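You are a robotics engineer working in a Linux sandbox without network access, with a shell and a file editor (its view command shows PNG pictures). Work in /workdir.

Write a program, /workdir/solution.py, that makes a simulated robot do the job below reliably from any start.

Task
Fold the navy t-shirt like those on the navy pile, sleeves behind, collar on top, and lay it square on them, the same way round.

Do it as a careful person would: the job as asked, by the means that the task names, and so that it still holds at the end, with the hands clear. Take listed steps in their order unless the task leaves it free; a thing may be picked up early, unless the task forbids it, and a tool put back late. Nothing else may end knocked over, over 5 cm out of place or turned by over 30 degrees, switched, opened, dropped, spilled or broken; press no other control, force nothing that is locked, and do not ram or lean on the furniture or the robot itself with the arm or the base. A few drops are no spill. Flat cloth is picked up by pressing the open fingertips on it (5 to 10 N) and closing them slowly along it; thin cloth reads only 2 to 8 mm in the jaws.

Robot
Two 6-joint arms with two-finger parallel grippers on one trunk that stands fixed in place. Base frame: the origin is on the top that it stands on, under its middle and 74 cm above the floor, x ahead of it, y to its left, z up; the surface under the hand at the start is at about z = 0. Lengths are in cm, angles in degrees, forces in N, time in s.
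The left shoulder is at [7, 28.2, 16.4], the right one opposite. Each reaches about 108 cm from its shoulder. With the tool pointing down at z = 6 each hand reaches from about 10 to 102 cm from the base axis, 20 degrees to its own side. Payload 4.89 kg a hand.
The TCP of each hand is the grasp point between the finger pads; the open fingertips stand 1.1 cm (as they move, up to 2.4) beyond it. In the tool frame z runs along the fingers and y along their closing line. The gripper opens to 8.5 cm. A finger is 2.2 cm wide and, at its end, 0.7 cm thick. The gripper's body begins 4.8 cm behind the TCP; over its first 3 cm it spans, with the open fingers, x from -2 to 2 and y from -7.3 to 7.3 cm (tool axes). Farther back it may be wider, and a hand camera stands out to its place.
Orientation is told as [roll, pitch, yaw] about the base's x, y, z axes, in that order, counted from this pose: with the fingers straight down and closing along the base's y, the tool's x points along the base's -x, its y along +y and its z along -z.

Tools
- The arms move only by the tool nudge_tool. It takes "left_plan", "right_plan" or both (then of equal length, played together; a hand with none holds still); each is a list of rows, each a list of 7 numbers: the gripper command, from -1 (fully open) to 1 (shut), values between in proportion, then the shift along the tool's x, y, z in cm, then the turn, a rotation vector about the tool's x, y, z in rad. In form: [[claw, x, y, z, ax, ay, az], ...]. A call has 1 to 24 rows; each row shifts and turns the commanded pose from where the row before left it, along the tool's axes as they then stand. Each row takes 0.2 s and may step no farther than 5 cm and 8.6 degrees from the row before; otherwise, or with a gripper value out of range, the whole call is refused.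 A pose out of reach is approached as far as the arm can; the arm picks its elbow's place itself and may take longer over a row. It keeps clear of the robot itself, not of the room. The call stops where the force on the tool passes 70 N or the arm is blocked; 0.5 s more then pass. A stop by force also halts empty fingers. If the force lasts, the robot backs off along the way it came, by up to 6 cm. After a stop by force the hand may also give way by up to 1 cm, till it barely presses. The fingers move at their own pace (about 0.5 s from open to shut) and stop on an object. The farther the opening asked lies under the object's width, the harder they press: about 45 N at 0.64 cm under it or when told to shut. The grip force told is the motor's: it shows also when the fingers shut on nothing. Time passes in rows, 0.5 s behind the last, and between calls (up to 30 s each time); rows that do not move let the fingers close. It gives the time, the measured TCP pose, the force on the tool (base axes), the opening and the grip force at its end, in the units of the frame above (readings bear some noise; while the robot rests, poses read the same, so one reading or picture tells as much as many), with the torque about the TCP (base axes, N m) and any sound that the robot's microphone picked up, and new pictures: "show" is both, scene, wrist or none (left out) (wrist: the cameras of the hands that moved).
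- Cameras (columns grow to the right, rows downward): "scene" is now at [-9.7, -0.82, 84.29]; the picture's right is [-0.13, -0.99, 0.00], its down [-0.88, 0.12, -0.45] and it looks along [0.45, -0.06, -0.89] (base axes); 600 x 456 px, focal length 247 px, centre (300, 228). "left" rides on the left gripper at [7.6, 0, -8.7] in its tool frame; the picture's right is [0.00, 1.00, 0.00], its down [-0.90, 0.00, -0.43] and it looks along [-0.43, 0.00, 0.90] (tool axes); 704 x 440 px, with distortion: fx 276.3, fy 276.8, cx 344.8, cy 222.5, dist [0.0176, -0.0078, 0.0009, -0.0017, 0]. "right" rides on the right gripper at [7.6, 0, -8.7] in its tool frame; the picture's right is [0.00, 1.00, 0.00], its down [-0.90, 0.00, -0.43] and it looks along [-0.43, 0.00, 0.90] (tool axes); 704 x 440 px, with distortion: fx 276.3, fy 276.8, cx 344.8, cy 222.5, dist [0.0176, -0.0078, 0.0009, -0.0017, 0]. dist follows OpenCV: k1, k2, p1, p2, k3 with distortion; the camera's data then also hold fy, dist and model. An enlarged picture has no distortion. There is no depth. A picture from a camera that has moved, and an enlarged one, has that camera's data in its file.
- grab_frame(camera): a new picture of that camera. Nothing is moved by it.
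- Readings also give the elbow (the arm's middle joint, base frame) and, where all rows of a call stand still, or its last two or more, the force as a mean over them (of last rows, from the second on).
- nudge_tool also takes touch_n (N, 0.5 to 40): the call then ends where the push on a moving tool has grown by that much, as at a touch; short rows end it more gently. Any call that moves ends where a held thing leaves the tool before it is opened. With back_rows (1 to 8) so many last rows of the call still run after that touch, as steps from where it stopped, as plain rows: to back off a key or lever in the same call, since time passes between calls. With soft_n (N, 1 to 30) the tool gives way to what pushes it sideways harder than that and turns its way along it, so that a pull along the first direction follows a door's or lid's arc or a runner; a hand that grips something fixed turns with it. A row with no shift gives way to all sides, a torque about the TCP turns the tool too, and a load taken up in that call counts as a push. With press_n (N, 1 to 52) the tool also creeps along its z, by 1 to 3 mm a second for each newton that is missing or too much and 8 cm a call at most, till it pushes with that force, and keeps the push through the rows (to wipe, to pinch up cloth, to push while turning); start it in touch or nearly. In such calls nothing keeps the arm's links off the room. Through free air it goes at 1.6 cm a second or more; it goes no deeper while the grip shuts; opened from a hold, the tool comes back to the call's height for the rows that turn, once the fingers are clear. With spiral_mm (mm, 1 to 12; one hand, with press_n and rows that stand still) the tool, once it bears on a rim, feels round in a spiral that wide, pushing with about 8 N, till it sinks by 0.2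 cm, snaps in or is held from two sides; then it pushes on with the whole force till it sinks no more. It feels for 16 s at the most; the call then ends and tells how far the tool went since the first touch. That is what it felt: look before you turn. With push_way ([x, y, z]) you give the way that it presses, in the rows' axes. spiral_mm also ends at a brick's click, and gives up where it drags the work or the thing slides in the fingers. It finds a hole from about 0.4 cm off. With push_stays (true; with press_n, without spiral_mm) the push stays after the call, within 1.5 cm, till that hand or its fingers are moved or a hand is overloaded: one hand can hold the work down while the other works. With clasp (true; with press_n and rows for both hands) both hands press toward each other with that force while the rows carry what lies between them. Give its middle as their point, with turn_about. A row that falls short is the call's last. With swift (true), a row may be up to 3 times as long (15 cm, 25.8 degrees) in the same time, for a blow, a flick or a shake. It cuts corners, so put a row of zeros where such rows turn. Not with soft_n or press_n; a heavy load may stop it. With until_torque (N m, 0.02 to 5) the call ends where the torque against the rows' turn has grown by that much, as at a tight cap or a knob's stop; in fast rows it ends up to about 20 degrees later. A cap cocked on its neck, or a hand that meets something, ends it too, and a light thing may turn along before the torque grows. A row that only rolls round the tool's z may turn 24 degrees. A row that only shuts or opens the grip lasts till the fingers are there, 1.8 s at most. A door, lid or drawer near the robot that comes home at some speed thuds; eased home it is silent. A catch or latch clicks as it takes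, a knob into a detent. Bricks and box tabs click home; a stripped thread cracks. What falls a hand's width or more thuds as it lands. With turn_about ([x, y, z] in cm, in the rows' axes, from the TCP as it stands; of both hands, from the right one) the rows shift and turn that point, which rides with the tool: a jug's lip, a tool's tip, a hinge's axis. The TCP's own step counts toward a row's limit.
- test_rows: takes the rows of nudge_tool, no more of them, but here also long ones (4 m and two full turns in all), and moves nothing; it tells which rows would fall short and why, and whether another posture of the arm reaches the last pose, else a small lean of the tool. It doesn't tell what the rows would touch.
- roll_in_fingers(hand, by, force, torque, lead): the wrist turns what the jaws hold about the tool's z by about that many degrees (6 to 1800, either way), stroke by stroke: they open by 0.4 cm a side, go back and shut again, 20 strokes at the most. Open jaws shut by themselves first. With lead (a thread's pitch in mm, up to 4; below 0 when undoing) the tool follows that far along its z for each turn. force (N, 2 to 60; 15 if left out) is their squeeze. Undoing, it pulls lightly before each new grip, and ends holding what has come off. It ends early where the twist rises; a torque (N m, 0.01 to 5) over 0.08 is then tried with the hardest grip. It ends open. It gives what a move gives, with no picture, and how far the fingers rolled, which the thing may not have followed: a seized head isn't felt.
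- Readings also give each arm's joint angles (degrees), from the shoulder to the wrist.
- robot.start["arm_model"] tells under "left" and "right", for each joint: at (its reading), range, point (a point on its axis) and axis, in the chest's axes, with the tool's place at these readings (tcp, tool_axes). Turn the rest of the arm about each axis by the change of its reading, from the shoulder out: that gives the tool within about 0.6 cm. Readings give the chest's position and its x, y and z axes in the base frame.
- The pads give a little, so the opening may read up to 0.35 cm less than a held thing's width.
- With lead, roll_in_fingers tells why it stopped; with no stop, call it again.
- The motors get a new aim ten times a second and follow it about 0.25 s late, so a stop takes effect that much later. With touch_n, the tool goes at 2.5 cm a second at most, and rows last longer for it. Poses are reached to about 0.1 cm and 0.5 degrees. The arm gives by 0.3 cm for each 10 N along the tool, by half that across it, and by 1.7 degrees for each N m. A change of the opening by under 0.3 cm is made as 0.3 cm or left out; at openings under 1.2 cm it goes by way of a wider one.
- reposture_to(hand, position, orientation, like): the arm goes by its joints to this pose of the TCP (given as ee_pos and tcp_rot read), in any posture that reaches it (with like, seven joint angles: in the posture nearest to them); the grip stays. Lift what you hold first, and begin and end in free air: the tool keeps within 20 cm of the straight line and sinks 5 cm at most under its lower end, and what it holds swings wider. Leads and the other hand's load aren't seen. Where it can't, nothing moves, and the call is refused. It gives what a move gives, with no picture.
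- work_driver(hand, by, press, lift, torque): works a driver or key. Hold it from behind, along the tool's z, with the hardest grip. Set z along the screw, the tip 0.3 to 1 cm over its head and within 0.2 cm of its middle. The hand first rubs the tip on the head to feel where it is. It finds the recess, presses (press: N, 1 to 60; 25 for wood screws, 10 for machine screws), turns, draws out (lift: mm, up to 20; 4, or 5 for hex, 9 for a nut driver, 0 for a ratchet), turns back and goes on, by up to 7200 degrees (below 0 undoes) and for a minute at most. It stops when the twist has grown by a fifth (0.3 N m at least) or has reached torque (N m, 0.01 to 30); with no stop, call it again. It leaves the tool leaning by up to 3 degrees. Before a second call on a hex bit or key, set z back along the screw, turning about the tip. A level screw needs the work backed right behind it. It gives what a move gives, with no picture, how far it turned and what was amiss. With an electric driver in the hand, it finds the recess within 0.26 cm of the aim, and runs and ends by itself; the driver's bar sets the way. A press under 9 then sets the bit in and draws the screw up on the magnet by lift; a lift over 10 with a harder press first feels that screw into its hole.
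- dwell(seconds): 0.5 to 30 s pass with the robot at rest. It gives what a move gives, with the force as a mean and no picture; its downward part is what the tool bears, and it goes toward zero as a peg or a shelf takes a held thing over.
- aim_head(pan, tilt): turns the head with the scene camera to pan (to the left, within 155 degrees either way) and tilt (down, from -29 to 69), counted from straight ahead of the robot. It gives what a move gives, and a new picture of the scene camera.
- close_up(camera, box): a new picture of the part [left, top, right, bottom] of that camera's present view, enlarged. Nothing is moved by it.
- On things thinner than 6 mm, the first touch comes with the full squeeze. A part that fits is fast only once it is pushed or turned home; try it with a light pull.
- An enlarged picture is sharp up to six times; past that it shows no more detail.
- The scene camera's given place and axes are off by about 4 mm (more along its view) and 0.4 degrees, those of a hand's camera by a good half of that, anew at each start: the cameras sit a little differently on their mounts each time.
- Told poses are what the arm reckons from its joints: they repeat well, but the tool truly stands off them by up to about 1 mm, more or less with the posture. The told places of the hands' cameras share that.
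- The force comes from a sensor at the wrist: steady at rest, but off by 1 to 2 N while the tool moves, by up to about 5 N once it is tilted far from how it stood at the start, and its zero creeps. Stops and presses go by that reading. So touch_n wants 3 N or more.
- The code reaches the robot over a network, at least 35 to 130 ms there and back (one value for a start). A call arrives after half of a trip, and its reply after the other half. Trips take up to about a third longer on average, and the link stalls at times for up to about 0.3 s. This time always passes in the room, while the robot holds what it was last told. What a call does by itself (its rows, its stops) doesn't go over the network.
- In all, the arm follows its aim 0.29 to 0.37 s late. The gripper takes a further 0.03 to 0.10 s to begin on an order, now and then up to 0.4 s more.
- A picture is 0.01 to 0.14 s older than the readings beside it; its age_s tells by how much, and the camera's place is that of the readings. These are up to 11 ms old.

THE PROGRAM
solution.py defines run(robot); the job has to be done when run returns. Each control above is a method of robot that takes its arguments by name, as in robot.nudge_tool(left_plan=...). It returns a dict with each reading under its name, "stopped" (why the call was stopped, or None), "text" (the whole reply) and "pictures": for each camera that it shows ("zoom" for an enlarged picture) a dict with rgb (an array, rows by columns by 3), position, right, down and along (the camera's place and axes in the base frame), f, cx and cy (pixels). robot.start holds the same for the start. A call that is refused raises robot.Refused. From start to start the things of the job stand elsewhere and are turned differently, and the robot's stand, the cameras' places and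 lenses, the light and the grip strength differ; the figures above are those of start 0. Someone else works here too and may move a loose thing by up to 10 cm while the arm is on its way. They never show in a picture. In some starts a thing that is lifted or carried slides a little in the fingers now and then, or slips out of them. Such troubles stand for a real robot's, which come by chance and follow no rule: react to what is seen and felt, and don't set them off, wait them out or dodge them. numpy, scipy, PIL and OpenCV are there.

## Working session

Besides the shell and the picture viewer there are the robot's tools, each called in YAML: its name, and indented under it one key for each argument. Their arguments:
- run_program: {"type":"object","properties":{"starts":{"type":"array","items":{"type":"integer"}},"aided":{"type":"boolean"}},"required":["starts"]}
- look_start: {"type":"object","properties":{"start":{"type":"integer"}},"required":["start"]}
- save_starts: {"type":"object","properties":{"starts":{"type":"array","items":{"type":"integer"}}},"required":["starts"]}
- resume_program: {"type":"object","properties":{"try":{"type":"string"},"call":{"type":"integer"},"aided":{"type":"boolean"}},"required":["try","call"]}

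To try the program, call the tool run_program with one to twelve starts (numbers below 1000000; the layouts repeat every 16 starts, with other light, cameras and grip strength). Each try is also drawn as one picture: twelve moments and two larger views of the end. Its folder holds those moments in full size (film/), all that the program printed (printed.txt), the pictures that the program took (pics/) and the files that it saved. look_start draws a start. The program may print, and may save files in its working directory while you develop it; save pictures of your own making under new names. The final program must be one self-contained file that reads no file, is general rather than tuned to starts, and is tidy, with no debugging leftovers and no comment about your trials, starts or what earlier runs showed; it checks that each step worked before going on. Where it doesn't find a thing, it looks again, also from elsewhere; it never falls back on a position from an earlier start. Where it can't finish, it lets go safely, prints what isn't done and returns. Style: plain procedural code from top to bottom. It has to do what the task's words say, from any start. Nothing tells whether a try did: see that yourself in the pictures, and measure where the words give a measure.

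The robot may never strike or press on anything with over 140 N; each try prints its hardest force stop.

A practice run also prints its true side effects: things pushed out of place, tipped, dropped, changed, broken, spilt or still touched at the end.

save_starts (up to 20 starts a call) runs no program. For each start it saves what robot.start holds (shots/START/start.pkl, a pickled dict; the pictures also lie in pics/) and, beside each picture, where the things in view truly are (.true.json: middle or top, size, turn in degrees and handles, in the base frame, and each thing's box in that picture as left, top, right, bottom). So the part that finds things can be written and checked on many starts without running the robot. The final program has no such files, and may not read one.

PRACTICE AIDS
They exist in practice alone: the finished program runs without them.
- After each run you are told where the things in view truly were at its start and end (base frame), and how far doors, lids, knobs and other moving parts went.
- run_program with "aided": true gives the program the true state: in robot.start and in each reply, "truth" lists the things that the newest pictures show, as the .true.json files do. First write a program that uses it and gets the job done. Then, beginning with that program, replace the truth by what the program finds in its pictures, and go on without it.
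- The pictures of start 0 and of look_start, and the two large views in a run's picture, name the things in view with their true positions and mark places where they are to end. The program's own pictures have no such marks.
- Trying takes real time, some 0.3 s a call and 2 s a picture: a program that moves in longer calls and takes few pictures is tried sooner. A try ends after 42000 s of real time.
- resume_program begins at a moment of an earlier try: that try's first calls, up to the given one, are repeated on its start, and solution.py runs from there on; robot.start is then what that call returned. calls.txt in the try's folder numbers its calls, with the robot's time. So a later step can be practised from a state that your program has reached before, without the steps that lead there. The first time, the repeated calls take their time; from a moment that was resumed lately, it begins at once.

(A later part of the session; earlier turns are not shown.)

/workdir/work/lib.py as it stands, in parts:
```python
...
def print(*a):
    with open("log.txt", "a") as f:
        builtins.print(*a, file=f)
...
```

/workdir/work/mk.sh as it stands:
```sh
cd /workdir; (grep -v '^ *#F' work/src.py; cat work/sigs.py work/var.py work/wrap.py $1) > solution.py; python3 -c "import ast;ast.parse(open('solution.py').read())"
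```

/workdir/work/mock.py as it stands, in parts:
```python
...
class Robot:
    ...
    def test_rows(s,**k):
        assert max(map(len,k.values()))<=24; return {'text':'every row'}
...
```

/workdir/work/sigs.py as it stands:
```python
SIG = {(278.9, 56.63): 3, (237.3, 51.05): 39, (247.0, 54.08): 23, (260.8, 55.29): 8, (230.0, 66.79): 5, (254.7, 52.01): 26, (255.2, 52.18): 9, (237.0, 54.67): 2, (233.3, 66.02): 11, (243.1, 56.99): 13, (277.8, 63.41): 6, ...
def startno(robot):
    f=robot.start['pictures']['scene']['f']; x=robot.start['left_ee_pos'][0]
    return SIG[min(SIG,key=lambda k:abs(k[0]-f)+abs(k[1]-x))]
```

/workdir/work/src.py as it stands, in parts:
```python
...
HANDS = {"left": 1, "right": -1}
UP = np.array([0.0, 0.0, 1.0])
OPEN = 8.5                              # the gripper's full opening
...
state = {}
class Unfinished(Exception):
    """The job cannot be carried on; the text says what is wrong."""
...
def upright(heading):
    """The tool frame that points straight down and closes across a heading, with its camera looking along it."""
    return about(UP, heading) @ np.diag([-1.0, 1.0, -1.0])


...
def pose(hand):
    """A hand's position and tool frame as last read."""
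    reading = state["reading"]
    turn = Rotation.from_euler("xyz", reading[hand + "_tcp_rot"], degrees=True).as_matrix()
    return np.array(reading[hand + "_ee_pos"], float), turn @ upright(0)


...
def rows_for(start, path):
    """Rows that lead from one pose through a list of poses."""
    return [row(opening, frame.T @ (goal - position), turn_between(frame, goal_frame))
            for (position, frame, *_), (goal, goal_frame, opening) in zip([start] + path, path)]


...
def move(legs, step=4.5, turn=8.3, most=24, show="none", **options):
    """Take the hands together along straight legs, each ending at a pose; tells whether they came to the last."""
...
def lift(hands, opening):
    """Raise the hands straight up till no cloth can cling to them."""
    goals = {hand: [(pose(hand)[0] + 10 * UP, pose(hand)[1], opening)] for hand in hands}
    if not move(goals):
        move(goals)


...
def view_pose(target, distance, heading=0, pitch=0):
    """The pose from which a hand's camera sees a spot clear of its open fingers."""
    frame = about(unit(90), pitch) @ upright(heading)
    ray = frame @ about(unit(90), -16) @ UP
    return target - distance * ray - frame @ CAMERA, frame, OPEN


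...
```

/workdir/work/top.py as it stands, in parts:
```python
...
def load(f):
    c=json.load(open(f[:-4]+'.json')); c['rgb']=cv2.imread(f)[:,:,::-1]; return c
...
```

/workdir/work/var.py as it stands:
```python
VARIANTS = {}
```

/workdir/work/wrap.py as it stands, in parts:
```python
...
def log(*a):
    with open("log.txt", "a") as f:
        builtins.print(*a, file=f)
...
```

View /workdir/work/v.png

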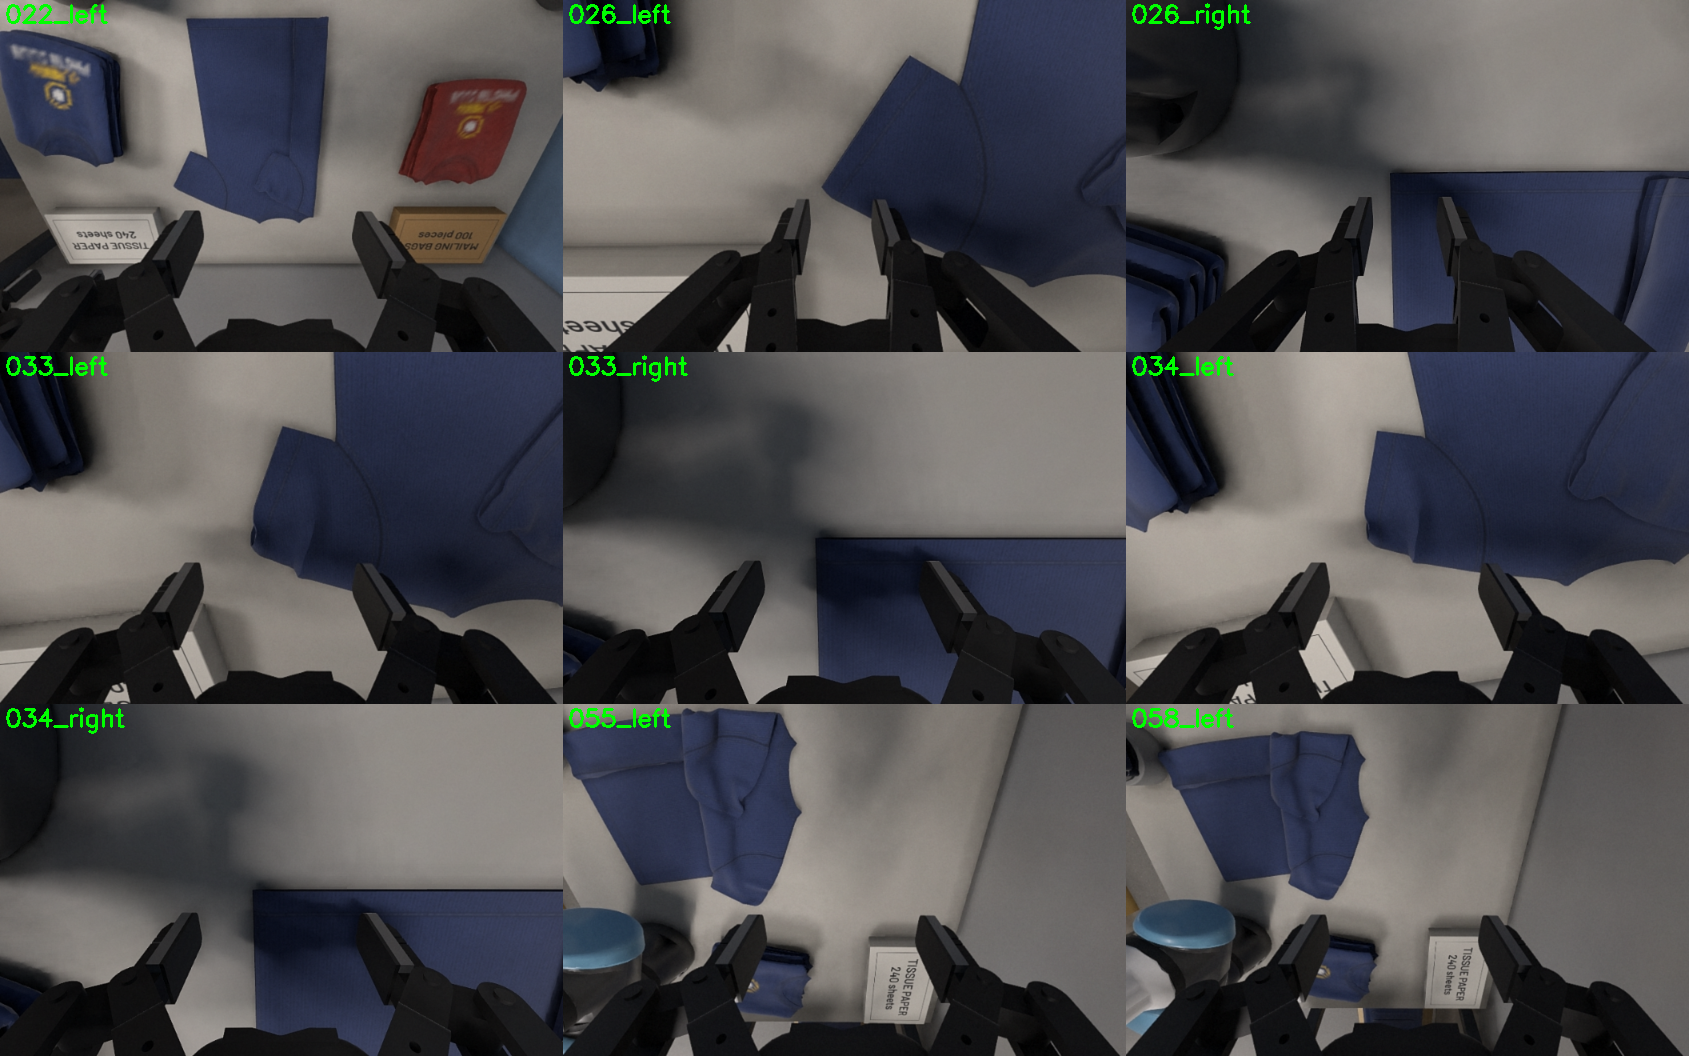

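```bash
cd /workdir && cat > work/x70.py <<'E'

_nudge2 = nudge
def nudge(plans, **options):
    goals = {}
    for h, rows in plans.items():
        p, f = pose(h)
        for r in rows:
            p = p + f @ np.array(r[1:4]); f = f @ Rotation.from_rotvec(r[4:]).as_matrix()
        goals[h] = p
    ok = _nudge2(plans, **options)
    r = state["reading"]
    log("N", r["clock"], len(rows), options, ok, {h: (g.round(1).tolist(), (pose(h)[0] - g).round(1).tolist()) for h, g in goals.items()})
    log("     T", " | ".join(l for l in r["text"].split("\n") if not l.startswith(("left_", "right_", "clock", "chest", "head")))[:600])
    if "right" in plans: log("     J", r.get("right_joint angles"), r.get("right_elbow"), r["right_wrist_force"])
    return ok
_feasible = feasible
def feasible(paths):
    plans = {hand + "_plan": rows_for(pose(hand), path) for hand, path in paths.items()}
    try: t = state["robot"].test_rows(**plans)["text"]
    except state["robot"].Refused as e: log("F refused", e); return False
    log("F", " ".join(t.split())[:300])
    return "every row" in t
def fold_hem(line, heading, pile):
    raise Unfinished("stop here")
def pull_to_middle(line, heading):
    raise Unfinished("would pull")
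E
sh work/mk.sh work/x70.py
```

```text
(no output)
```

run_program:
  starts: [245,209,214]

```text
start 245: the program ran to its end; ended at 67 s after 33 calls; force stops 0; side effects: none; picture: runs/070_start245/film.png
truly, at the start (base frame, cm): navy t-shirt middle [38.1, -8.0, 0.2], its own corners (two of the hem, then the upper outer ends) [[15.0, -24.7, 0.2], [15.0, 8.6, 0.2], [49.6, 17.2, 0.3], [49.6, -33.2, 0.3]], the middle of its top edge [58.4, -8.0, 0.2], 100% lying open; tissue paper pack middle [62.5, -51.0, 1.8], turned -90.0 degrees; folded navy t-shirt middle [29.7, -48.2, 5.2], turned -105.0 degrees; folded navy t-shirt middle [29.4, -48.6, 3.1], turned -103.0 degrees; folded navy t-shirt middle [29.9, -49.1, 1.0], turned -106.0 degrees; mailing bags pack middle [62.5, 35.0, 1.8], turned -90.0 degrees; folded red t-shirt middle [36.5, 30.8, 3.1], turned -89.0 degrees; folded red t-shirt middle [36.9, 30.1, 1.0], turned -91.0 degrees
truly, at the end (base frame, cm): navy t-shirt middle [37.9, -7.9, 0.6], its own corners (two of the hem, then the upper outer ends) [[15.4, -11.0, 1.7], [15.1, -5.2, 1.5], [48.8, -11.8, 1.2], [49.8, -4.1, 1.7]], the middle of its top edge [57.9, -7.4, 0.2], 55% lying open; folded navy t-shirt middle [29.7, -48.2, 5.2], turned -105.0 degrees; tissue paper pack middle [62.5, -51.0, 1.8], turned -90.0 degrees; folded navy t-shirt middle [29.4, -48.6, 3.1], turned -103.0 degrees; folded navy t-shirt middle [29.9, -49.1, 1.0], turned -106.0 degrees

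start 209: the program ran to its end; ended at 69 s after 34 calls; force stops 0; side effects: none; picture: runs/070_start209/film.png
truly, at the start (base frame, cm): navy t-shirt middle [38.1, 12.0, 0.2], its own corners (two of the hem, then the upper outer ends) [[15.0, -4.7, 0.2], [15.0, 28.6, 0.2], [49.6, 37.2, 0.3], [49.6, -13.2, 0.3]], the middle of its top edge [58.4, 12.0, 0.2], 100% lying open; mailing bags pack middle [62.5, 55.0, 1.8], turned -90.0 degrees; folded red t-shirt middle [36.5, 50.8, 3.1], turned -89.0 degrees; folded red t-shirt middle [36.9, 50.1, 1.0], turned -91.0 degrees; tissue paper pack middle [62.5, -31.0, 1.8], turned -90.0 degrees; folded navy t-shirt middle [36.5, -28.4, 5.2], turned -96.0 degrees; folded navy t-shirt middle [36.3, -28.8, 3.1], turned -95.0 degrees; folded navy t-shirt middle [36.8, -29.6, 1.0], turned -98.0 degrees
truly, at the end (base frame, cm): navy t-shirt middle [37.9, 12.2, 0.6], its own corners (two of the hem, then the upper outer ends) [[15.6, 8.8, 1.0], [15.4, 16.5, 1.1], [48.9, 7.1, 0.9], [49.7, 16.4, 1.1]], the middle of its top edge [58.0, 12.0, 0.2], 54% lying open; folded navy t-shirt middle [36.5, -28.4, 5.2], turned -96.0 degrees; folded navy t-shirt middle [36.3, -28.8, 3.1], turned -95.0 degrees; tissue paper pack middle [62.5, -31.0, 1.8], turned -90.0 degrees; folded navy t-shirt middle [36.8, -29.6, 1.0], turned -98.0 degrees

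start 214: the program ran to its end; ended at 16 s after 14 calls; force stops 0; side effects: none; picture: runs/070_start214/film.png
truly, at the start (base frame, cm): navy t-shirt middle [38.1, 12.0, 0.2], its own corners (two of the hem, then the upper outer ends) [[15.0, -4.7, 0.2], [15.0, 28.6, 0.2], [49.6, 37.2, 0.3], [49.6, -13.2, 0.3]], the middle of its top edge [58.4, 12.0, 0.2], 100% lying open; mailing bags pack middle [62.5, 55.0, 1.8], turned -90.0 degrees; folded red t-shirt middle [36.5, 50.8, 3.1], turned -89.0 degrees; tissue paper pack middle [62.5, -31.0, 1.8], turned -90.0 degrees; folded navy t-shirt middle [35.1, -27.0, 5.2], turned -95.0 degrees; folded red t-shirt middle [36.9, 50.1, 1.0], turned -91.0 degrees; folded navy t-shirt middle [34.9, -27.3, 3.1], turned -94.0 degrees; folded navy t-shirt middle [35.4, -28.1, 1.0], turned -97.0 degrees
truly, at the end (base frame, cm): navy t-shirt middle [38.1, 12.0, 0.2], its own corners (two of the hem, then the upper outer ends) [[15.0, -4.7, 0.2], [15.0, 28.6, 0.2], [49.6, 37.2, 0.3], [49.6, -13.2, 0.3]], the middle of its top edge [58.4, 12.0, 0.2], 100% lying open; folded navy t-shirt middle [35.1, -27.0, 5.2], turned -95.0 degrees; folded navy t-shirt middle [34.9, -27.3, 3.1], turned -94.0 degrees; tissue paper pack middle [62.5, -31.0, 1.8], turned -90.0 degrees; folded navy t-shirt middle [35.4, -28.1, 1.0], turned -97.0 degrees
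```

```bash
cd /workdir && cp work/final_069.py solution.py; sed -n '/^side -1/,$p' runs/070_start245/log.txt | cut -c1-520
```

```text
side -1 [ 15.4 -23.9   0. ] [ 48.7 -32.2   0. ] [ 6.1 15.1]
F right hand would fall short: row 2, 3, 4, 5, 12 (row 2: the arm would meet the robot's body; short by 2.6 cm and 0.0 degrees; another posture of the arm reaches the last pose)
F left hand would fall short: row 2 (row 2: the arm would meet the other arm; short by 10.1 cm and 0.0 degrees; another posture of the arm reaches the last pose) right hand would fall short: row 2 (row 2: the arm would meet the other arm; short by 2.2 cm and 0.0 degrees; another posture of the arm rea
F every row is in reach
try 12 0 right
N 43.5 16 {'show': 'wrist'} True {'right': ([16.9, -23.0, 6.8], [-0.1, -0.2, -0.1]), 'left': ([48.4, -31.3, 6.6], [-0.1, -0.2, 0.1])}
     T left joints allow a turn about the tool's z of: [220.0, -120.0] | right joints allow a turn about the tool's z of: [150.0, -190.0]
     J [16.7, -33.1, 0.0, 153.1, 108.6, 86.5, 16.6] [-16.4, -48.01, 51.99] [0.5, 0.0, 0.1]
wrong right 0.0
wrong left 0.0
N 44.5 1 {'show': 'none'} True {'right': ([16.9, -23.0, 2.8], [0.0, 0.0, -0.0]), 'left': ([48.4, -31.3, 2.7], [0.0, -0.0, 0.0])}
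     T left joints allow a turn about the tool's z of: [220.0, -120.0] | right joints allow a turn about the tool's z of: [150.0, 0.0]
     J [17.2, -24.6, 0.0, 157.2, 121.1, 86.3, 17.1] [-11.11, -46.6, 55.0] [0.3, -0.1, -0.2]
N 46.7 7 {'press_n': 6} True {'right': ([17.0, -21.0, 2.8], [-0.0, -0.0, -0.0]), 'left': ([48.4, -29.4, 2.7], [0.1, -0.1, -0.0])}
     T left joints allow a turn about the tool's z of: [220.0, -120.0] | right joints allow a turn about the tool's z of: [150.0, -190.0]
     J [22.3, -20.3, 0.0, 155.6, 124.4, 85.7, 22.2] [-7.9, -46.91, 56.31] [0.4, -0.9, 3.1]
pinch t=46.7 w=0.23,0.33 z=2.64,2.8 
REAL 65 6 {'show': 'none'} 48.6
N 48.6 6 {'show': 'none'} True {'right': ([17.0, -16.3, 5.8], [-0.0, 0.0, -0.2]), 'left': ([48.5, -15.9, 10.5], [-0.1, 0.1, -0.2])}
     T left joints allow a turn about the tool's z of: [210.0, -130.0] | right joints allow a turn about the tool's z of: [140.0, -200.0]
     J [31.4, -16.5, 0.0, 148.4, 121.7, 83.3, 31.6] [-4.7, -47.72, 57.2] [-0.2, -0.6, -0.3]
REAL 69 5 {'show': 'none'} 50.3
N 50.3 5 {'show': 'none'} True {'right': ([17.0, -12.5, 3.5], [-0.1, -0.0, 0.1]), 'left': ([48.6, -4.9, 3.7], [-0.0, -0.1, 0.0])}
     T left joints allow a turn about the tool's z of: [210.0, -140.0] | right joints allow a turn about the tool's z of: [130.0, -210.0]
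     J [38.0, -6.2, 0.0, 145.4, 129.5, 82.6, 37.7] [1.9, -44.31, 58.7] [-0.4, 0.3, 1.2]
over t=50.3 w=0.23,0.33 z=3.66,3.63 
N 52.6 7 {'show': 'wrist'} True {'right': ([17.0, -10.3, 8.5], [0.0, 0.0, -0.0]), 'left': ([48.7, -2.7, 8.6], [0.0, 0.1, -0.1])}
     T left joints allow a turn about the tool's z of: [200.0, -140.0] | right joints allow a turn about the tool's z of: [130.0, -210.0]
     J [40.9, -10.3, 0.0, 138.9, 119.7, 82.1, 40.5] [-0.21, -46.4, 58.2] [-0.3, 0.4, -0.9]
room right 1571 4.5
room left 1953 8.0
N 54.1 3 {'show': 'none'} True {'right': ([17.0, -13.5, 3.4], [-0.0, 0.0, -0.1]), 'left': ([48.6, -5.9, 3.5], [0.0, -0.1, -0.0])}
     T left joints allow a turn about the tool's z of: [210.0, -130.0] | right joints allow a turn about the tool's z of: [150.0, -200.0]
     J [27.5, -13.3, 0.0, 154.1, 135.9, 73.6, 26.2] [-2.99, -45.9, 57.8] [-0.5, -0.2, 0.1]
REAL 64 10 {'press_n': 7} 56.8
N 56.8 10 {'press_n': 7} True {'right': ([17.0, -12.9, 3.4], [-0.0, 0.0, -0.3]), 'left': ([48.6, -5.4, 3.6], [-0.0, 0.1, -0.3])}
     T left joints allow a turn about the tool's z of: [210.0, -130.0] | right joints allow a turn about the tool's z of: [140.0, -200.0]
     J [31.7, -9.9, 0.0, 151.7, 136.3, 76.5, 31.0] [-0.6, -45.19, 58.28] [-0.8, -0.9, 6.3]
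REAL 67 9 {'press_n': 7} 60.0
N 60.0 9 {'press_n': 7} True {'right': ([17.0, -11.0, 2.7], [-0.1, -0.1, -0.1]), 'left': ([48.6, -3.5, 2.8], [0.0, 0.1, -0.1])}
     T left joints allow a turn about the tool's z of: [210.0, -140.0] | right joints allow a turn about the tool's z of: [130.0, -210.0]
     J [37.9, -4.0, 0.0, 146.9, 135.8, 79.7, 37.7] [3.22, -43.29, 58.77] [-0.5, -1.6, 6.4]
spread t=60.0 w=5.45,5.68 z=2.78,2.66  [(6.4, -1.6, 0.24), (5.9, -1.3, 0.19)] [np.float64(-0.4), np.float64(-0.4)]
N 61.3 3 {'show': 'none'} True {'right': ([16.9, -11.0, 12.7], [-0.1, 0.0, -0.2]), 'left': ([48.7, -3.4, 12.8], [-0.0, -0.1, -0.2])}
     T left joints allow a turn about the tool's z of: [210.0, -140.0] | right joints allow a turn about the tool's z of: [130.0, -210.0]
     J [37.6, -18.7, 0.0, 138.4, 112.8, 79.3, 37.5] [-5.21, -49.79, 56.69] [0.0, -0.1, -0.6]
N 64.5 12 {'show': 'wrist'} True {'left': ([36.9, -7.9, 31.7], [0.1, -0.1, 0.0]), 'right': ([50.0, -41.9, 26.0], [0.1, 0.1, 0.1])}
     T left joints allow a turn about the tool's z of: [130.0, -220.0] | right joints allow a turn about the tool's z of: [280.0, -60.0]
     J [-17.3, -8.5, 0.0, 110.4, 101.8, 90.1, -107.5] [0.21, -39.5, 58.38] [-0.3, 0.2, 0.4]
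flaps [-0.9 -0.3]
N 65.8 3 {'show': 'none'} True {'left': ([37.0, -8.0, 32.3], [0.0, 0.0, -0.0]), 'right': ([50.1, -41.7, 26.7], [-0.0, 0.0, 0.0])}
     T left joints allow a turn about the tool's z of: [130.0, -220.0] | right joints allow a turn about the tool's z of: [280.0, -60.0]
     J [-17.3, -8.7, 0.0, 109.7, 100.9, 90.1, -107.5] [0.11, -39.4, 58.4] [-0.3, -0.2, -0.2]
N 67.2 3 {'show': 'none'} True {'left': ([37.0, -8.0, 42.3], [0.0, -0.0, -0.0]), 'right': ([50.1, -41.7, 36.7], [0.0, 0.1, -0.0])}
     T left joints allow a turn about the tool's z of: [130.0, -220.0] | right joints allow a turn about the tool's z of: [280.0, -60.0]
     J [-17.2, -9.5, 0.0, 95.7, 86.2, 90.1, -107.4] [-0.52, -39.21, 58.32] [0.0, 0.1, -0.3]
Not done: stop here
```

```bash
cd /workdir && cat work/x70.py > work/x71.py && cat >> work/x71.py <<'E'

def run(robot):
    state.update(robot=robot, reading=robot.start, mounts={hand: np.zeros(3) for hand in HANDS}, doubted=[])
    log(robot.start["text"])
    p, f = pose("right")
    for name, d in (("up", (0, 0, 10)), ("fwd", (10, 0, 0)), ("fwd up", (7, 0, 7)), ("left", (0, 10, 0)), ("fwd up 2", (14, -2, 15)), ("aside", (33, -15, 22))):
        log(name); feasible({"right": [(p + np.array(d) * k / 3, f, 3.8) for k in (1, 2, 3)]})
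    move({h: [(pose(h)[0] + 0.1 * UP, pose(h)[1], g) for g in (1.3, 2.7, 3.8)] for h in HANDS})
    lift(HANDS, 3.8)
    log(state["reading"]["text"])
    aside = (np.array([50.0, -38, 26.0]), upright(90), OPEN)
    legs = {"left": [view_pose(np.array([37, -10., 0]), 42, -90)] * 2, "right": [aside] * 2}
    log(move(legs)); log(move(legs))
    log(state["reading"]["text"])
E
sh work/mk.sh work/x71.py
```

```text
(no output)
```

resume_program:
  try: "069_start245"
  call: 23
  aided: true

```text
start 245: the program ran to its end; ended at 52 s after 10 calls; force stops 0; side effects: none; picture: runs/071_start245/film.png
truly, at the start (base frame, cm): navy t-shirt middle [38.1, -8.0, 0.2], its own corners (two of the hem, then the upper outer ends) [[15.0, -24.7, 0.2], [15.0, 8.6, 0.2], [49.6, 17.2, 0.3], [49.6, -33.2, 0.3]], the middle of its top edge [58.4, -8.0, 0.2], 100% lying open; tissue paper pack middle [62.5, -51.0, 1.8], turned -90.0 degrees; folded navy t-shirt middle [29.7, -48.2, 5.2], turned -105.0 degrees; folded navy t-shirt middle [29.4, -48.6, 3.1], turned -103.0 degrees; folded navy t-shirt middle [29.9, -49.1, 1.0], turned -106.0 degrees; mailing bags pack middle [62.5, 35.0, 1.8], turned -90.0 degrees; folded red t-shirt middle [36.5, 30.8, 3.1], turned -89.0 degrees; folded red t-shirt middle [36.9, 30.1, 1.0], turned -91.0 degrees
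truly, at the end (base frame, cm): navy t-shirt middle [37.9, -10.9, 0.4], its own corners (two of the hem, then the upper outer ends) [[14.8, -24.6, 0.2], [15.1, -4.8, 1.6], [49.2, -13.1, 1.0], [50.0, -31.0, 0.4]], the middle of its top edge [58.1, -7.9, 0.2], 80% lying open; tissue paper pack middle [62.5, -51.0, 1.8], turned -90.0 degrees; folded navy t-shirt middle [29.7, -48.2, 5.2], turned -105.0 degrees; folded navy t-shirt middle [29.4, -48.6, 3.1], turned -103.0 degrees; folded navy t-shirt middle [29.9, -49.1, 1.0], turned -106.0 degrees
```

```bash
cd /workdir && cp work/final_069.py solution.py; cut -c1-520 runs/071_*/log.txt
```

```text
clock: 44.3
left_ee_pos: [48.14, -30.02, 2.63]
left_tcp_rot: [-0.1, -0.3, -0.3]
left_wrist_force: [-0.2, -1.5, 5.8]
left_torque: [-0.01, -0.02, -0.02]
left_gripper_width: 0.23
left_gripper_force: 21.3
left_joint angles: [50.5, 56.3, 0.0, 53.5, 110.0, 90.1, 50.1]
left_elbow: [28.02, 14.31, 39.98]
right_ee_pos: [16.49, -21.15, 3.26]
right_tcp_rot: [0.1, 12.4, -0.2]
right_wrist_force: [-0.5, -0.2, 0.0]
right_torque: [0.02, -0.06, 0.0]
right_gripper_width: 0.0
right_gripper_force: 36.3
right_joint angles: [22.0, -22.0, 0.0, 155.4, 121.8, 85.3, 21.8]
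right_elbow: [-9.0, -47.28, 55.78]
left joints allow a turn about the tool's z of: [220.0, -120.0]
right joints allow a turn about the tool's z of: [150.0, -190.0]
chest position: [0.0, 0.01, 16.4]
chest axes: [[1.0, 0.0, 0.0001], [0.0, 1.0, -0.0001], [-0.0001, 0.0001, 1.0]]
head pan, tilt: [-12.8, 64.8]
up
F every row is in reach
fwd
F every row is in reach
fwd up
F every row is in reach
left
F every row is in reach
fwd up 2
F right hand would fall short: row 3 (row 3: the arm would meet the other arm; short by 3.3 cm and 0.0 degrees; no clear posture reaches the last pose from here; it does with the tool turned by [15.0, 0.0, -3.0] degrees about the base axes)
aside
F right hand would fall short: row 2, 3 (row 2: the arm would meet the other arm; short by 6.6 cm and 0.0 degrees; no clear posture reaches the last pose from here; it does with the tool turned by [21.0, 21.0, -4.0] degrees about the base axes)
N 46.0 3 {'show': 'none'} True {'left': ([48.1, -30.0, 2.7], [-0.0, 0.1, -0.2]), 'right': ([16.5, -21.2, 3.4], [0.0, 0.0, 0.0])}
     T left joints allow a turn about the tool's z of: [220.0, -120.0] | right joints allow a turn about the tool's z of: [150.0, -190.0]
     J [22.0, -22.3, 0.0, 155.3, 121.5, 85.3, 21.8] [-9.18, -47.4, 55.69] [-0.4, 0.2, 0.0]
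N 47.3 3 {'show': 'none'} True {'left': ([48.1, -29.9, 12.5], [-0.0, -0.0, -0.1]), 'right': ([16.5, -21.2, 13.4], [-0.1, 0.0, -0.0])}
     T left joints allow a turn about the tool's z of: [220.0, -120.0] | right joints allow a turn about the tool's z of: [150.0, -190.0]
     J [22.2, -35.9, 0.0, 143.5, 96.3, 85.2, 21.9] [-17.39, -50.79, 50.8] [-0.2, 0.2, -0.3]
clock: 47.3
left_ee_pos: [48.1, -29.91, 12.38]
left_tcp_rot: [-0.2, 0.0, -0.4]
left_wrist_force: [0.0, 0.5, -0.4]
left_torque: [-0.07, 0.0, 0.01]
left_gripper_width: 3.83
left_gripper_force: 0.1
left_joint angles: [50.4, 51.9, 0.0, 47.0, 99.0, 89.9, 50.0]
left_elbow: [26.82, 15.8, 42.59]
right_ee_pos: [16.4, -21.12, 13.37]
right_tcp_rot: [0.1, 12.3, -0.2]
right_wrist_force: [-0.2, 0.2, -0.3]
right_torque: [-0.04, -0.01, -0.01]
right_gripper_width: 3.83
right_gripper_force: 0.0
right_joint angles: [22.2, -35.9, 0.0, 143.5, 96.3, 85.2, 21.9]
right_elbow: [-17.39, -50.79, 50.8]
left joints allow a turn about the tool's z of: [220.0, -120.0]
right joints allow a turn about the tool's z of: [150.0, -190.0]
chest position: [0.0, 0.01, 16.4]
chest axes: [[1.0, 0.0, 0.0], [0.0, 1.0, 0.0], [0.0, 0.0, 1.0]]
head pan, tilt: [-12.8, 64.8]
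N 50.4 12 {'show': 'none'} True {'left': ([37.0, -6.0, 31.7], [-0.0, -0.0, -0.0]), 'right': ([50.0, -38.0, 26.0], [0.0, -0.1, 0.0])}
     T left joints allow a turn about the tool's z of: [120.0, -220.0] | right joints allow a turn about the tool's z of: [270.0, -70.0]
     J [-12.7, -8.5, 0.0, 110.6, 102.1, 89.8, -102.7] [-0.0, -39.91, 58.39] [-0.2, 0.5, 0.2]
True
N 51.7 2 {'show': 'none'} True {'left': ([37.0, -6.0, 31.7], [-0.0, -0.0, 0.1]), 'right': ([50.0, -38.0, 26.0], [0.0, 0.1, 0.0])}
     T left joints allow a turn about the tool's z of: [120.0, -220.0] | right joints allow a turn about the tool's z of: [270.0, -70.0]
     J [-12.2, -8.3, 0.0, 110.5, 102.2, 90.3, -102.1] [0.09, -40.0, 58.52] [-0.2, 0.0, 0.0]
True
clock: 51.7
left_ee_pos: [36.97, -6.04, 31.73]
left_tcp_rot: [0.0, 0.0, -89.8]
left_wrist_force: [0.0, 0.3, 0.2]
left_torque: [-0.06, 0.03, 0.01]
left_gripper_width: 8.51
left_gripper_force: 0.0
left_joint angles: [43.6, 8.7, 0.0, 84.9, 93.6, 90.0, -46.2]
left_elbow: [10.21, 37.02, 58.4]
right_ee_pos: [50.04, -37.93, 26.02]
right_tcp_rot: [0.0, 0.3, 89.9]
right_wrist_force: [-0.2, 0.0, 0.0]
right_torque: [0.0, -0.02, -0.01]
right_gripper_width: 8.51
right_gripper_force: 0.1
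right_joint angles: [-12.2, -8.3, 0.0, 110.5, 102.2, 90.3, -102.1]
right_elbow: [0.09, -40.0, 58.52]
left joints allow a turn about the tool's z of: [120.0, -220.0]
right joints allow a turn about the tool's z of: [270.0, -70.0]
chest position: [0.0, 0.01, 16.4]
chest axes: [[1.0, 0.0, 0.0], [0.0, 1.0, 0.0], [0.0, 0.0, 1.0]]
head pan, tilt: [-12.8, 64.8]
```

```bash
cd /workdir && cat work/x70.py > work/x72.py && cat >> work/x72.py <<'E'

def run(robot):
    state.update(robot=robot, reading=robot.start, mounts={hand: np.zeros(3) for hand in HANDS}, doubted=[])
    log(robot.start["text"].split("\n")[-6:], robot.start["stopped"], robot.start["right_ee_pos"], [k for k in robot.start if k != "pictures"])
    lift(HANDS, 3.8)
    log(state["reading"]["text"], state["reading"]["stopped"], list(state["reading"]))
    p, f = pose("right")
    for name, d in (("up", (0, 0, 10)), ("fwd", (10, 0, 0)), ("fwd up", (7, 0, 7)), ("left", (0, 10, 0)), ("fwd 1", (1, 0, 0)), ("up 1", (0, 0, 1))):
        log(name); feasible({"right": [(p + np.array(d) * k / 3, f, 3.8) for k in (1, 2, 3)]})
    for d in ((0, 0, 1), (0, 0, 4), (1, 0, 0), (4, 0, 0), (0, 4, 0), (0, 0, 4)):
        p, f = pose("right")
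        log(d, move({"right": [(p + np.array(d), f, 3.8)]}))
E
sh work/mk.sh work/x72.py
```

```text
(no output)
```

resume_program:
  try: "069_start245"
  call: 24
  aided: true

```text
start 245: the program ran to its end; ended at 52 s after 13 calls; force stops 0; side effects: none; picture: runs/072_start245/film.png
truly, at the start (base frame, cm): navy t-shirt middle [38.1, -8.0, 0.2], its own corners (two of the hem, then the upper outer ends) [[15.0, -24.7, 0.2], [15.0, 8.6, 0.2], [49.6, 17.2, 0.3], [49.6, -33.2, 0.3]], the middle of its top edge [58.4, -8.0, 0.2], 100% lying open; tissue paper pack middle [62.5, -51.0, 1.8], turned -90.0 degrees; folded navy t-shirt middle [29.7, -48.2, 5.2], turned -105.0 degrees; folded navy t-shirt middle [29.4, -48.6, 3.1], turned -103.0 degrees; folded navy t-shirt middle [29.9, -49.1, 1.0], turned -106.0 degrees; mailing bags pack middle [62.5, 35.0, 1.8], turned -90.0 degrees; folded red t-shirt middle [36.5, 30.8, 3.1], turned -89.0 degrees; folded red t-shirt middle [36.9, 30.1, 1.0], turned -91.0 degrees
truly, at the end (base frame, cm): navy t-shirt middle [37.9, -11.0, 0.4], its own corners (two of the hem, then the upper outer ends) [[14.8, -24.6, 0.2], [15.1, -4.8, 1.6], [49.2, -13.1, 1.0], [49.5, -31.6, 0.4]], the middle of its top edge [58.1, -7.9, 0.2], 80% lying open; tissue paper pack middle [62.5, -51.0, 1.8], turned -90.0 degrees; folded navy t-shirt middle [29.7, -48.2, 5.2], turned -105.0 degrees; folded navy t-shirt middle [29.4, -48.6, 3.1], turned -103.0 degrees; folded navy t-shirt middle [29.9, -49.1, 1.0], turned -106.0 degrees
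```

```bash
cd /workdir && cp work/final_069.py solution.py; cut -c1-620 runs/072_*/log.txt | grep -vE '^(left_|chest|head)'
```

```text
['right_elbow: [-11.9, -46.88, 54.68]', "left joints allow a turn about the tool's z of: [220.0, -120.0]", "right joints allow a turn about the tool's z of: [150.0, 0.0]", 'chest position: [0.0, 0.01, 16.4]', 'chest axes: [[1.0, 0.0, 0.0], [0.0, 1.0, 0.0], [0.0, 0.0, 1.0]]', 'head pan, tilt: [-12.8, 64.8]'] None [16.62, -23.05, 2.87] ['stopped', 'text', 'clock', 'left_ee_pos', 'left_tcp_rot', 'left_wrist_force', 'left_torque', 'left_gripper_width', 'left_gripper_force', 'left_joint angles', 'left_elbow', 'right_ee_pos', 'right_tcp_rot', 'right_wrist_force', 'right_torque', 'right_gripper_width', 'right_gripper_fo
N 46.5 3 {'show': 'none'} True {'left': ([48.1, -31.7, 12.5], [-0.1, -0.0, -6.8]), 'right': ([16.6, -23.0, 12.9], [0.0, 0.0, -9.8])}
     T right hand out of reach, approached as far as the arm can: row 1 (row 1: the arm would meet the robot's body; short by 3.2 cm and 0.0 degrees) | left joints allow a turn about the tool's z of: [220.0, -120.0] | right joints allow a turn about the tool's z of: [150.0, 0.0]
     J [17.6, -26.2, 0.0, 157.5, 120.2, 86.5, 17.5] [-12.12, -47.0, 54.51] [0.1, 0.7, 0.0]
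clock: 46.5
right_ee_pos: [16.65, -23.02, 3.04]
right_tcp_rot: [-0.1, 11.6, -0.2]
right_wrist_force: [0.1, 0.7, 0.0]
right_torque: [-0.11, 0.02, 0.0]
right_gripper_width: 3.83
right_gripper_force: 0.1
right_joint angles: [17.6, -26.2, 0.0, 157.5, 120.2, 86.5, 17.5]
right_elbow: [-12.12, -47.0, 54.51]
right hand out of reach, approached as far as the arm can: row 1 (row 1: the arm would meet the robot's body; short by 3.2 cm and 0.0 degrees)
left joints allow a turn about the tool's z of: [220.0, -120.0]
right joints allow a turn about the tool's z of: [150.0, 0.0]
up
F right hand would fall short: row 1, 2, 3 (row 1: the arm would meet the robot's body; short by 3.3 cm and 0.0 degrees; another posture of the arm reaches the last pose)
fwd
F every row is in reach
fwd up
F every row is in reach
left
F every row is in reach
fwd 1
F every row is in reach
up 1
F right hand would fall short: row 2, 3 (row 2: the arm would meet the robot's body; short by 0.3 cm and 0.0 degrees; no clear posture reaches the last pose from here; it does with the tool turned by [-15.0, 0.0, 3.0] degrees about the base axes)
N 47.8 1 {'show': 'none'} True {'right': ([16.6, -23.0, 4.0], [-0.0, 0.0, -1.0])}
     T right hand out of reach, approached as far as the arm can: row 1 (row 1: the arm would meet the robot's body; short by 1.0 cm and 0.0 degrees) | right joints allow a turn about the tool's z of: [150.0, 0.0]
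     J [17.6, -26.2, 0.0, 157.5, 120.2, 86.5, 17.5] [-12.12, -47.0, 54.51] [0.0, 0.5, 0.1]
(0, 0, 1) True
N 48.7 1 {'show': 'none'} True {'right': ([16.6, -23.0, 7.0], [0.0, 0.0, -4.0])}
     T right hand out of reach, approached as far as the arm can: row 1 (row 1: the arm would meet the robot's body; short by 4.0 cm and 0.0 degrees) | right joints allow a turn about the tool's z of: [150.0, 0.0]
     J [17.6, -26.2, 0.0, 157.5, 120.2, 86.5, 17.5] [-12.12, -47.0, 54.51] [0.0, 0.7, -0.2]
(0, 0, 4) True
N 49.6 1 {'show': 'none'} True {'right': ([17.6, -23.0, 3.0], [-0.0, -0.0, 0.0])}
     T right joints allow a turn about the tool's z of: [150.0, -190.0]
     J [16.7, -24.3, 0.0, 156.7, 121.3, 86.7, 16.6] [-10.99, -46.38, 55.1] [-0.6, 0.3, 0.1]
(1, 0, 0) True
N 50.6 1 {'show': 'none'} True {'right': ([21.6, -23.1, 3.0], [0.0, 0.0, -0.0])}
     T right joints allow a turn about the tool's z of: [160.0, -190.0]
     J [14.0, -16.8, 0.0, 153.2, 125.0, 87.2, 13.9] [-6.11, -44.31, 57.1] [0.2, 0.4, -0.1]
(4, 0, 0) True
N 51.5 1 {'show': 'none'} True {'right': ([21.6, -19.1, 3.0], [-0.1, -0.0, -0.0])}
     T right joints allow a turn about the tool's z of: [150.0, -190.0]
     J [22.6, -10.5, 0.0, 149.6, 128.3, 85.8, 22.4] [-1.4, -44.29, 58.19] [0.0, -0.1, 0.0]
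(0, 4, 0) True
N 52.4 1 {'show': 'none'} True {'right': ([21.6, -19.1, 7.0], [0.1, -0.0, 0.0])}
     T right joints allow a turn about the tool's z of: [150.0, -190.0]
     J [22.3, -17.7, 0.0, 146.1, 117.8, 85.6, 22.1] [-6.2, -46.21, 56.9] [-0.2, 0.5, -0.1]
(0, 0, 4) True
```

```bash
cd /workdir && python3 - <<'E'
import json,glob
for s in range(16):
    t=json.load(open(glob.glob(f'shots/{s}/pics/*scene*.true.json')[0]))
    t=t if isinstance(t,list) else t.get('things',t)
    print(s,[x['centre'] for x in t if x['name']=='navy t-shirt'],end='; ')
E
echo; for r in runs/05[67]* runs/064* runs/068*; do n=${r##*start}; echo "L$((n%16)) $(grep -E '^(try|slide|side)' $r/log.txt | awk '/^try/{printf "%s:%s ",$4,$2} /^slide/{printf "slide "} /^side/{printf "(%s %s) ",$4,$5}' | tr -d '[')"; done | sort | uniq -c | sort -k2,2V | cut -c1-150; grep -h 'out of reach' runs/070*/log.txt | cut -c1-200; grep -E '^(F|side|try)' runs/070_start214/log.txt runs/070_start209/log.txt -h | cut -c1-190
```

```text
0 [[38.1, 2.0, 0.2]]; 1 [[38.1, 12.0, 0.2]]; 2 [[38.1, 2.0, 0.2]]; 3 [[38.1, 12.0, 0.2]]; 4 [[38.1, 7.0, 0.2]]; 5 [[38.1, -8.0, 0.2]]; 6 [[38.1, 12.0, 0.2]]; 7 [[38.1, 2.0, 0.2]]; 8 [[38.1, 12.0, 0.2]]; 9 [[38.1, 12.0, 0.2]]; 10 [[38.1, 2.0, 0.2]]; 11 [[38.1, -3.0, 0.2]]; 12 [[33.1, 7.0, 0.2]]; 13 [[38.1, 2.0, 0.2]]; 14 [[38.1, 12.0, 0.2]]; 15 [[38.1, 12.0, 0.2]]; 
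      1 L0 (18.2 0.) left:0 (15.4 -14.) right:0 left:0 
      1 L0 (18.3 0.) left:0 (15.4 -13.8) right:0 left:0 
      1 L3 (28.1 0.) left:30 (-3.8 0.) right:0 left:0 
      1 L3 (28.1 0.) left:30 (-4. 0.) right:0 left:0 
      1 L4 (23. 0.) left:12 (-8.6 0.) right:0 left:0 
      1 L4 (23. 0.) left:12 (-9.5 0.) right:0 left:0 
      1 L4 (23.1 0.) left:12 (-9.2 0.) right:0 left:0 
      1 L4 (23.3 0.) left:12 (-8.7 0.) right:0 left:0 
      1 L4 (23.4 0.) left:12 (-8.8 0.) right:0 left:0 
      1 L4 (23.4 0.) left:12 (-9.1 0.) right:0 left:0 
      1 L4 (23.4 0.) left:12 (-9.2 0.) right:0 left:0 
      1 L4 (23.5 0.) left:12 (-8.8 0.) right:0 left:0 
      1 L4 (23.5 0.) left:12 (-8.9 0.) right:0 left:0 
      1 L4 (23.6 0.) left:12 (-9.1 0.) right:0 left:0 
      2 L4 (23.4 0.) left:12 (-8.5 0.) right:0 left:0 
      2 L4 (23.4 0.) left:12 (-8.9 0.) right:0 left:0 
      1 L5 (8.1 0.) left:0 (15.4 -23.9) right:12 left:0 
      1 L5 (8.1 0.) left:0 (15.7 -24.1) right:12 left:0 
      1 L5 (8.2 0.) left:0 (15.4 -23.9) right:12 left:0 
      1 L5 (8.3 0.) left:0 (15.3 -24.2) right:22 left:0 
      1 L5 (8.3 0.) left:0 (15.4 -23.6) right:12 left:0 
      1 L5 (8.4 0.) left:0 (15.4 -23.7) right:12 left:0 
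      1 L5 (8.5 0.) left:0 (15.1 -23.7) right:12 left:0 
      1 L5 (8.5 0.) left:0 (15.1 -23.8) right:12 left:0 
      1 L5 (8.5 0.) left:0 (15.3 -23.8) right:22 left:0 
      1 L5 (8.5 0.) left:0 (15.3 -23.9) right:22 left:0 
      1 L6 (28.3 0.) left:33 (-3.8 0.) right:0 left:0 
      1 L6 (28.3 0.) left:33 (-3.9 0.) right:0 left:8 
      1 L7 (18.2 0.) left:0 (15.4 -13.9) right:0 left:0 
      1 L7 (18.3 0.) left:0 (15.5 -13.9) right:0 left:0 
      1 L8 (28.3 0.) left:30 (-3.7 0.) right:0 left:8 
      1 L8 (28.3 0.) left:30 (-3.9 0.) right:0 left:8 
      1 L8 (28.3 0.) left:33 (-3.8 0.) right:0 left:8 
      1 L10 (18. 0.) left:0 (15.7 -13.8) right:0 left:0 
      1 L10 (18. 0.) left:0 (15.7 -14.1) right:0 left:0 
      1 L10 (18.1 0.) left:0 (15.8 -14.) right:0 left:0 
      1 L11 (13. 0.) left:0 slide (15.6 -17.6) right:0 left:0 
      1 L11 (13.1 0.) left:0 slide (15.6 -17.7) right:0 left:0 
      1 L12 slide (23.3 0.) left:12 (-8.8 0.) right:0 left:0 
      1 L12 slide (23.4 0.) left:12 (-8.8 0.) right:0 left:0 
      1 L13 (18.2 0.) left:0 (15.3 -14.) right:0 left:0 
      1 L13 (18.3 0.) left:0 (15.3 -13.7) right:0 left:0 
      1 L14 (28.1 0.) left:30 (-3.8 0.) right:0 left:0 
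      1 L14 (28.2 0.) left:30 (-3.7 0.) right:0 left:8 
      1 L15 (28.4 0.) left:30 (-3.8 0.) right:0 left:8 
      1 L15 (28.4 0.) left:33 (-3.6 0.) right:0 left:8 
side 1 [15.3 28.2  0. ] [48.6 37.6  0. ] [ 6.8 15.5]
F left hand would fall short: row 2, 3, 4, 5, 6, 7, 8, 9, 12 (row 2: the arm would meet the robot's body; short by 8.0 cm and 0.0 degrees; another posture of the arm reaches the last pose)
F left hand would fall short: row 2, 3, 4, 5, 6, 7 (row 2: the arm would meet the robot's body; short by 4.8 cm and 0.0 degrees; another posture of the arm reaches the last pose)
F left hand would fall short: row 2, 3, 4, 5 (row 2: the arm would meet the robot's body; short by 1.9 cm and 0.0 degrees; another posture of the arm reaches the last pose)
F right hand would fall short: row 2 (row 2: the arm would meet the other arm; short by 3.6 cm and 0.0 degrees; another posture of the arm reaches the last pose)
F left hand would fall short: row 4, 5 (row 4: the arm would meet the other arm; short by 1.8 cm and 0.0 degrees; another posture of the arm reaches the last pose) right hand would fall shor
F right hand would fall short: row 2 (row 2: joint 3 at its end (1 is at the shoulder); short by 0.6 cm and 0.0 degrees; another posture of the arm reaches the last pose)
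F right hand would fall short: row 2, 3 (row 2: joint 3 at its end (1 is at the shoulder); short by 3.9 cm and 0.0 degrees; another posture of the arm reaches the last pose)
side 1 [15.2 28.5  0. ] [49.1 37.7  0. ] [ 6.9 15.6]
F left hand would fall short: row 2, 3, 4, 5, 6, 7, 8, 9, 12 (row 2: the arm would meet the robot's body; short by 8.5 cm and 0.0 degrees; another posture of the arm reaches the last pose)
F left hand would fall short: row 2, 3, 4, 5, 6, 7, 8 (row 2: the arm would meet the robot's body; short by 5.1 cm and 0.0 degrees; another posture of the arm reaches the last pose)
F left hand would fall short: row 2, 3, 4, 5 (row 2: the arm would meet the robot's body; short by 2.1 cm and 0.0 degrees; another posture of the arm reaches the last pose)
F every row is in reach
try 33 0 left
side -1 [15.  -3.2  0. ] [ 48.7 -12.4   0. ] [ 6.9 14.9]
F every row is in reach
try 0 0 right
```

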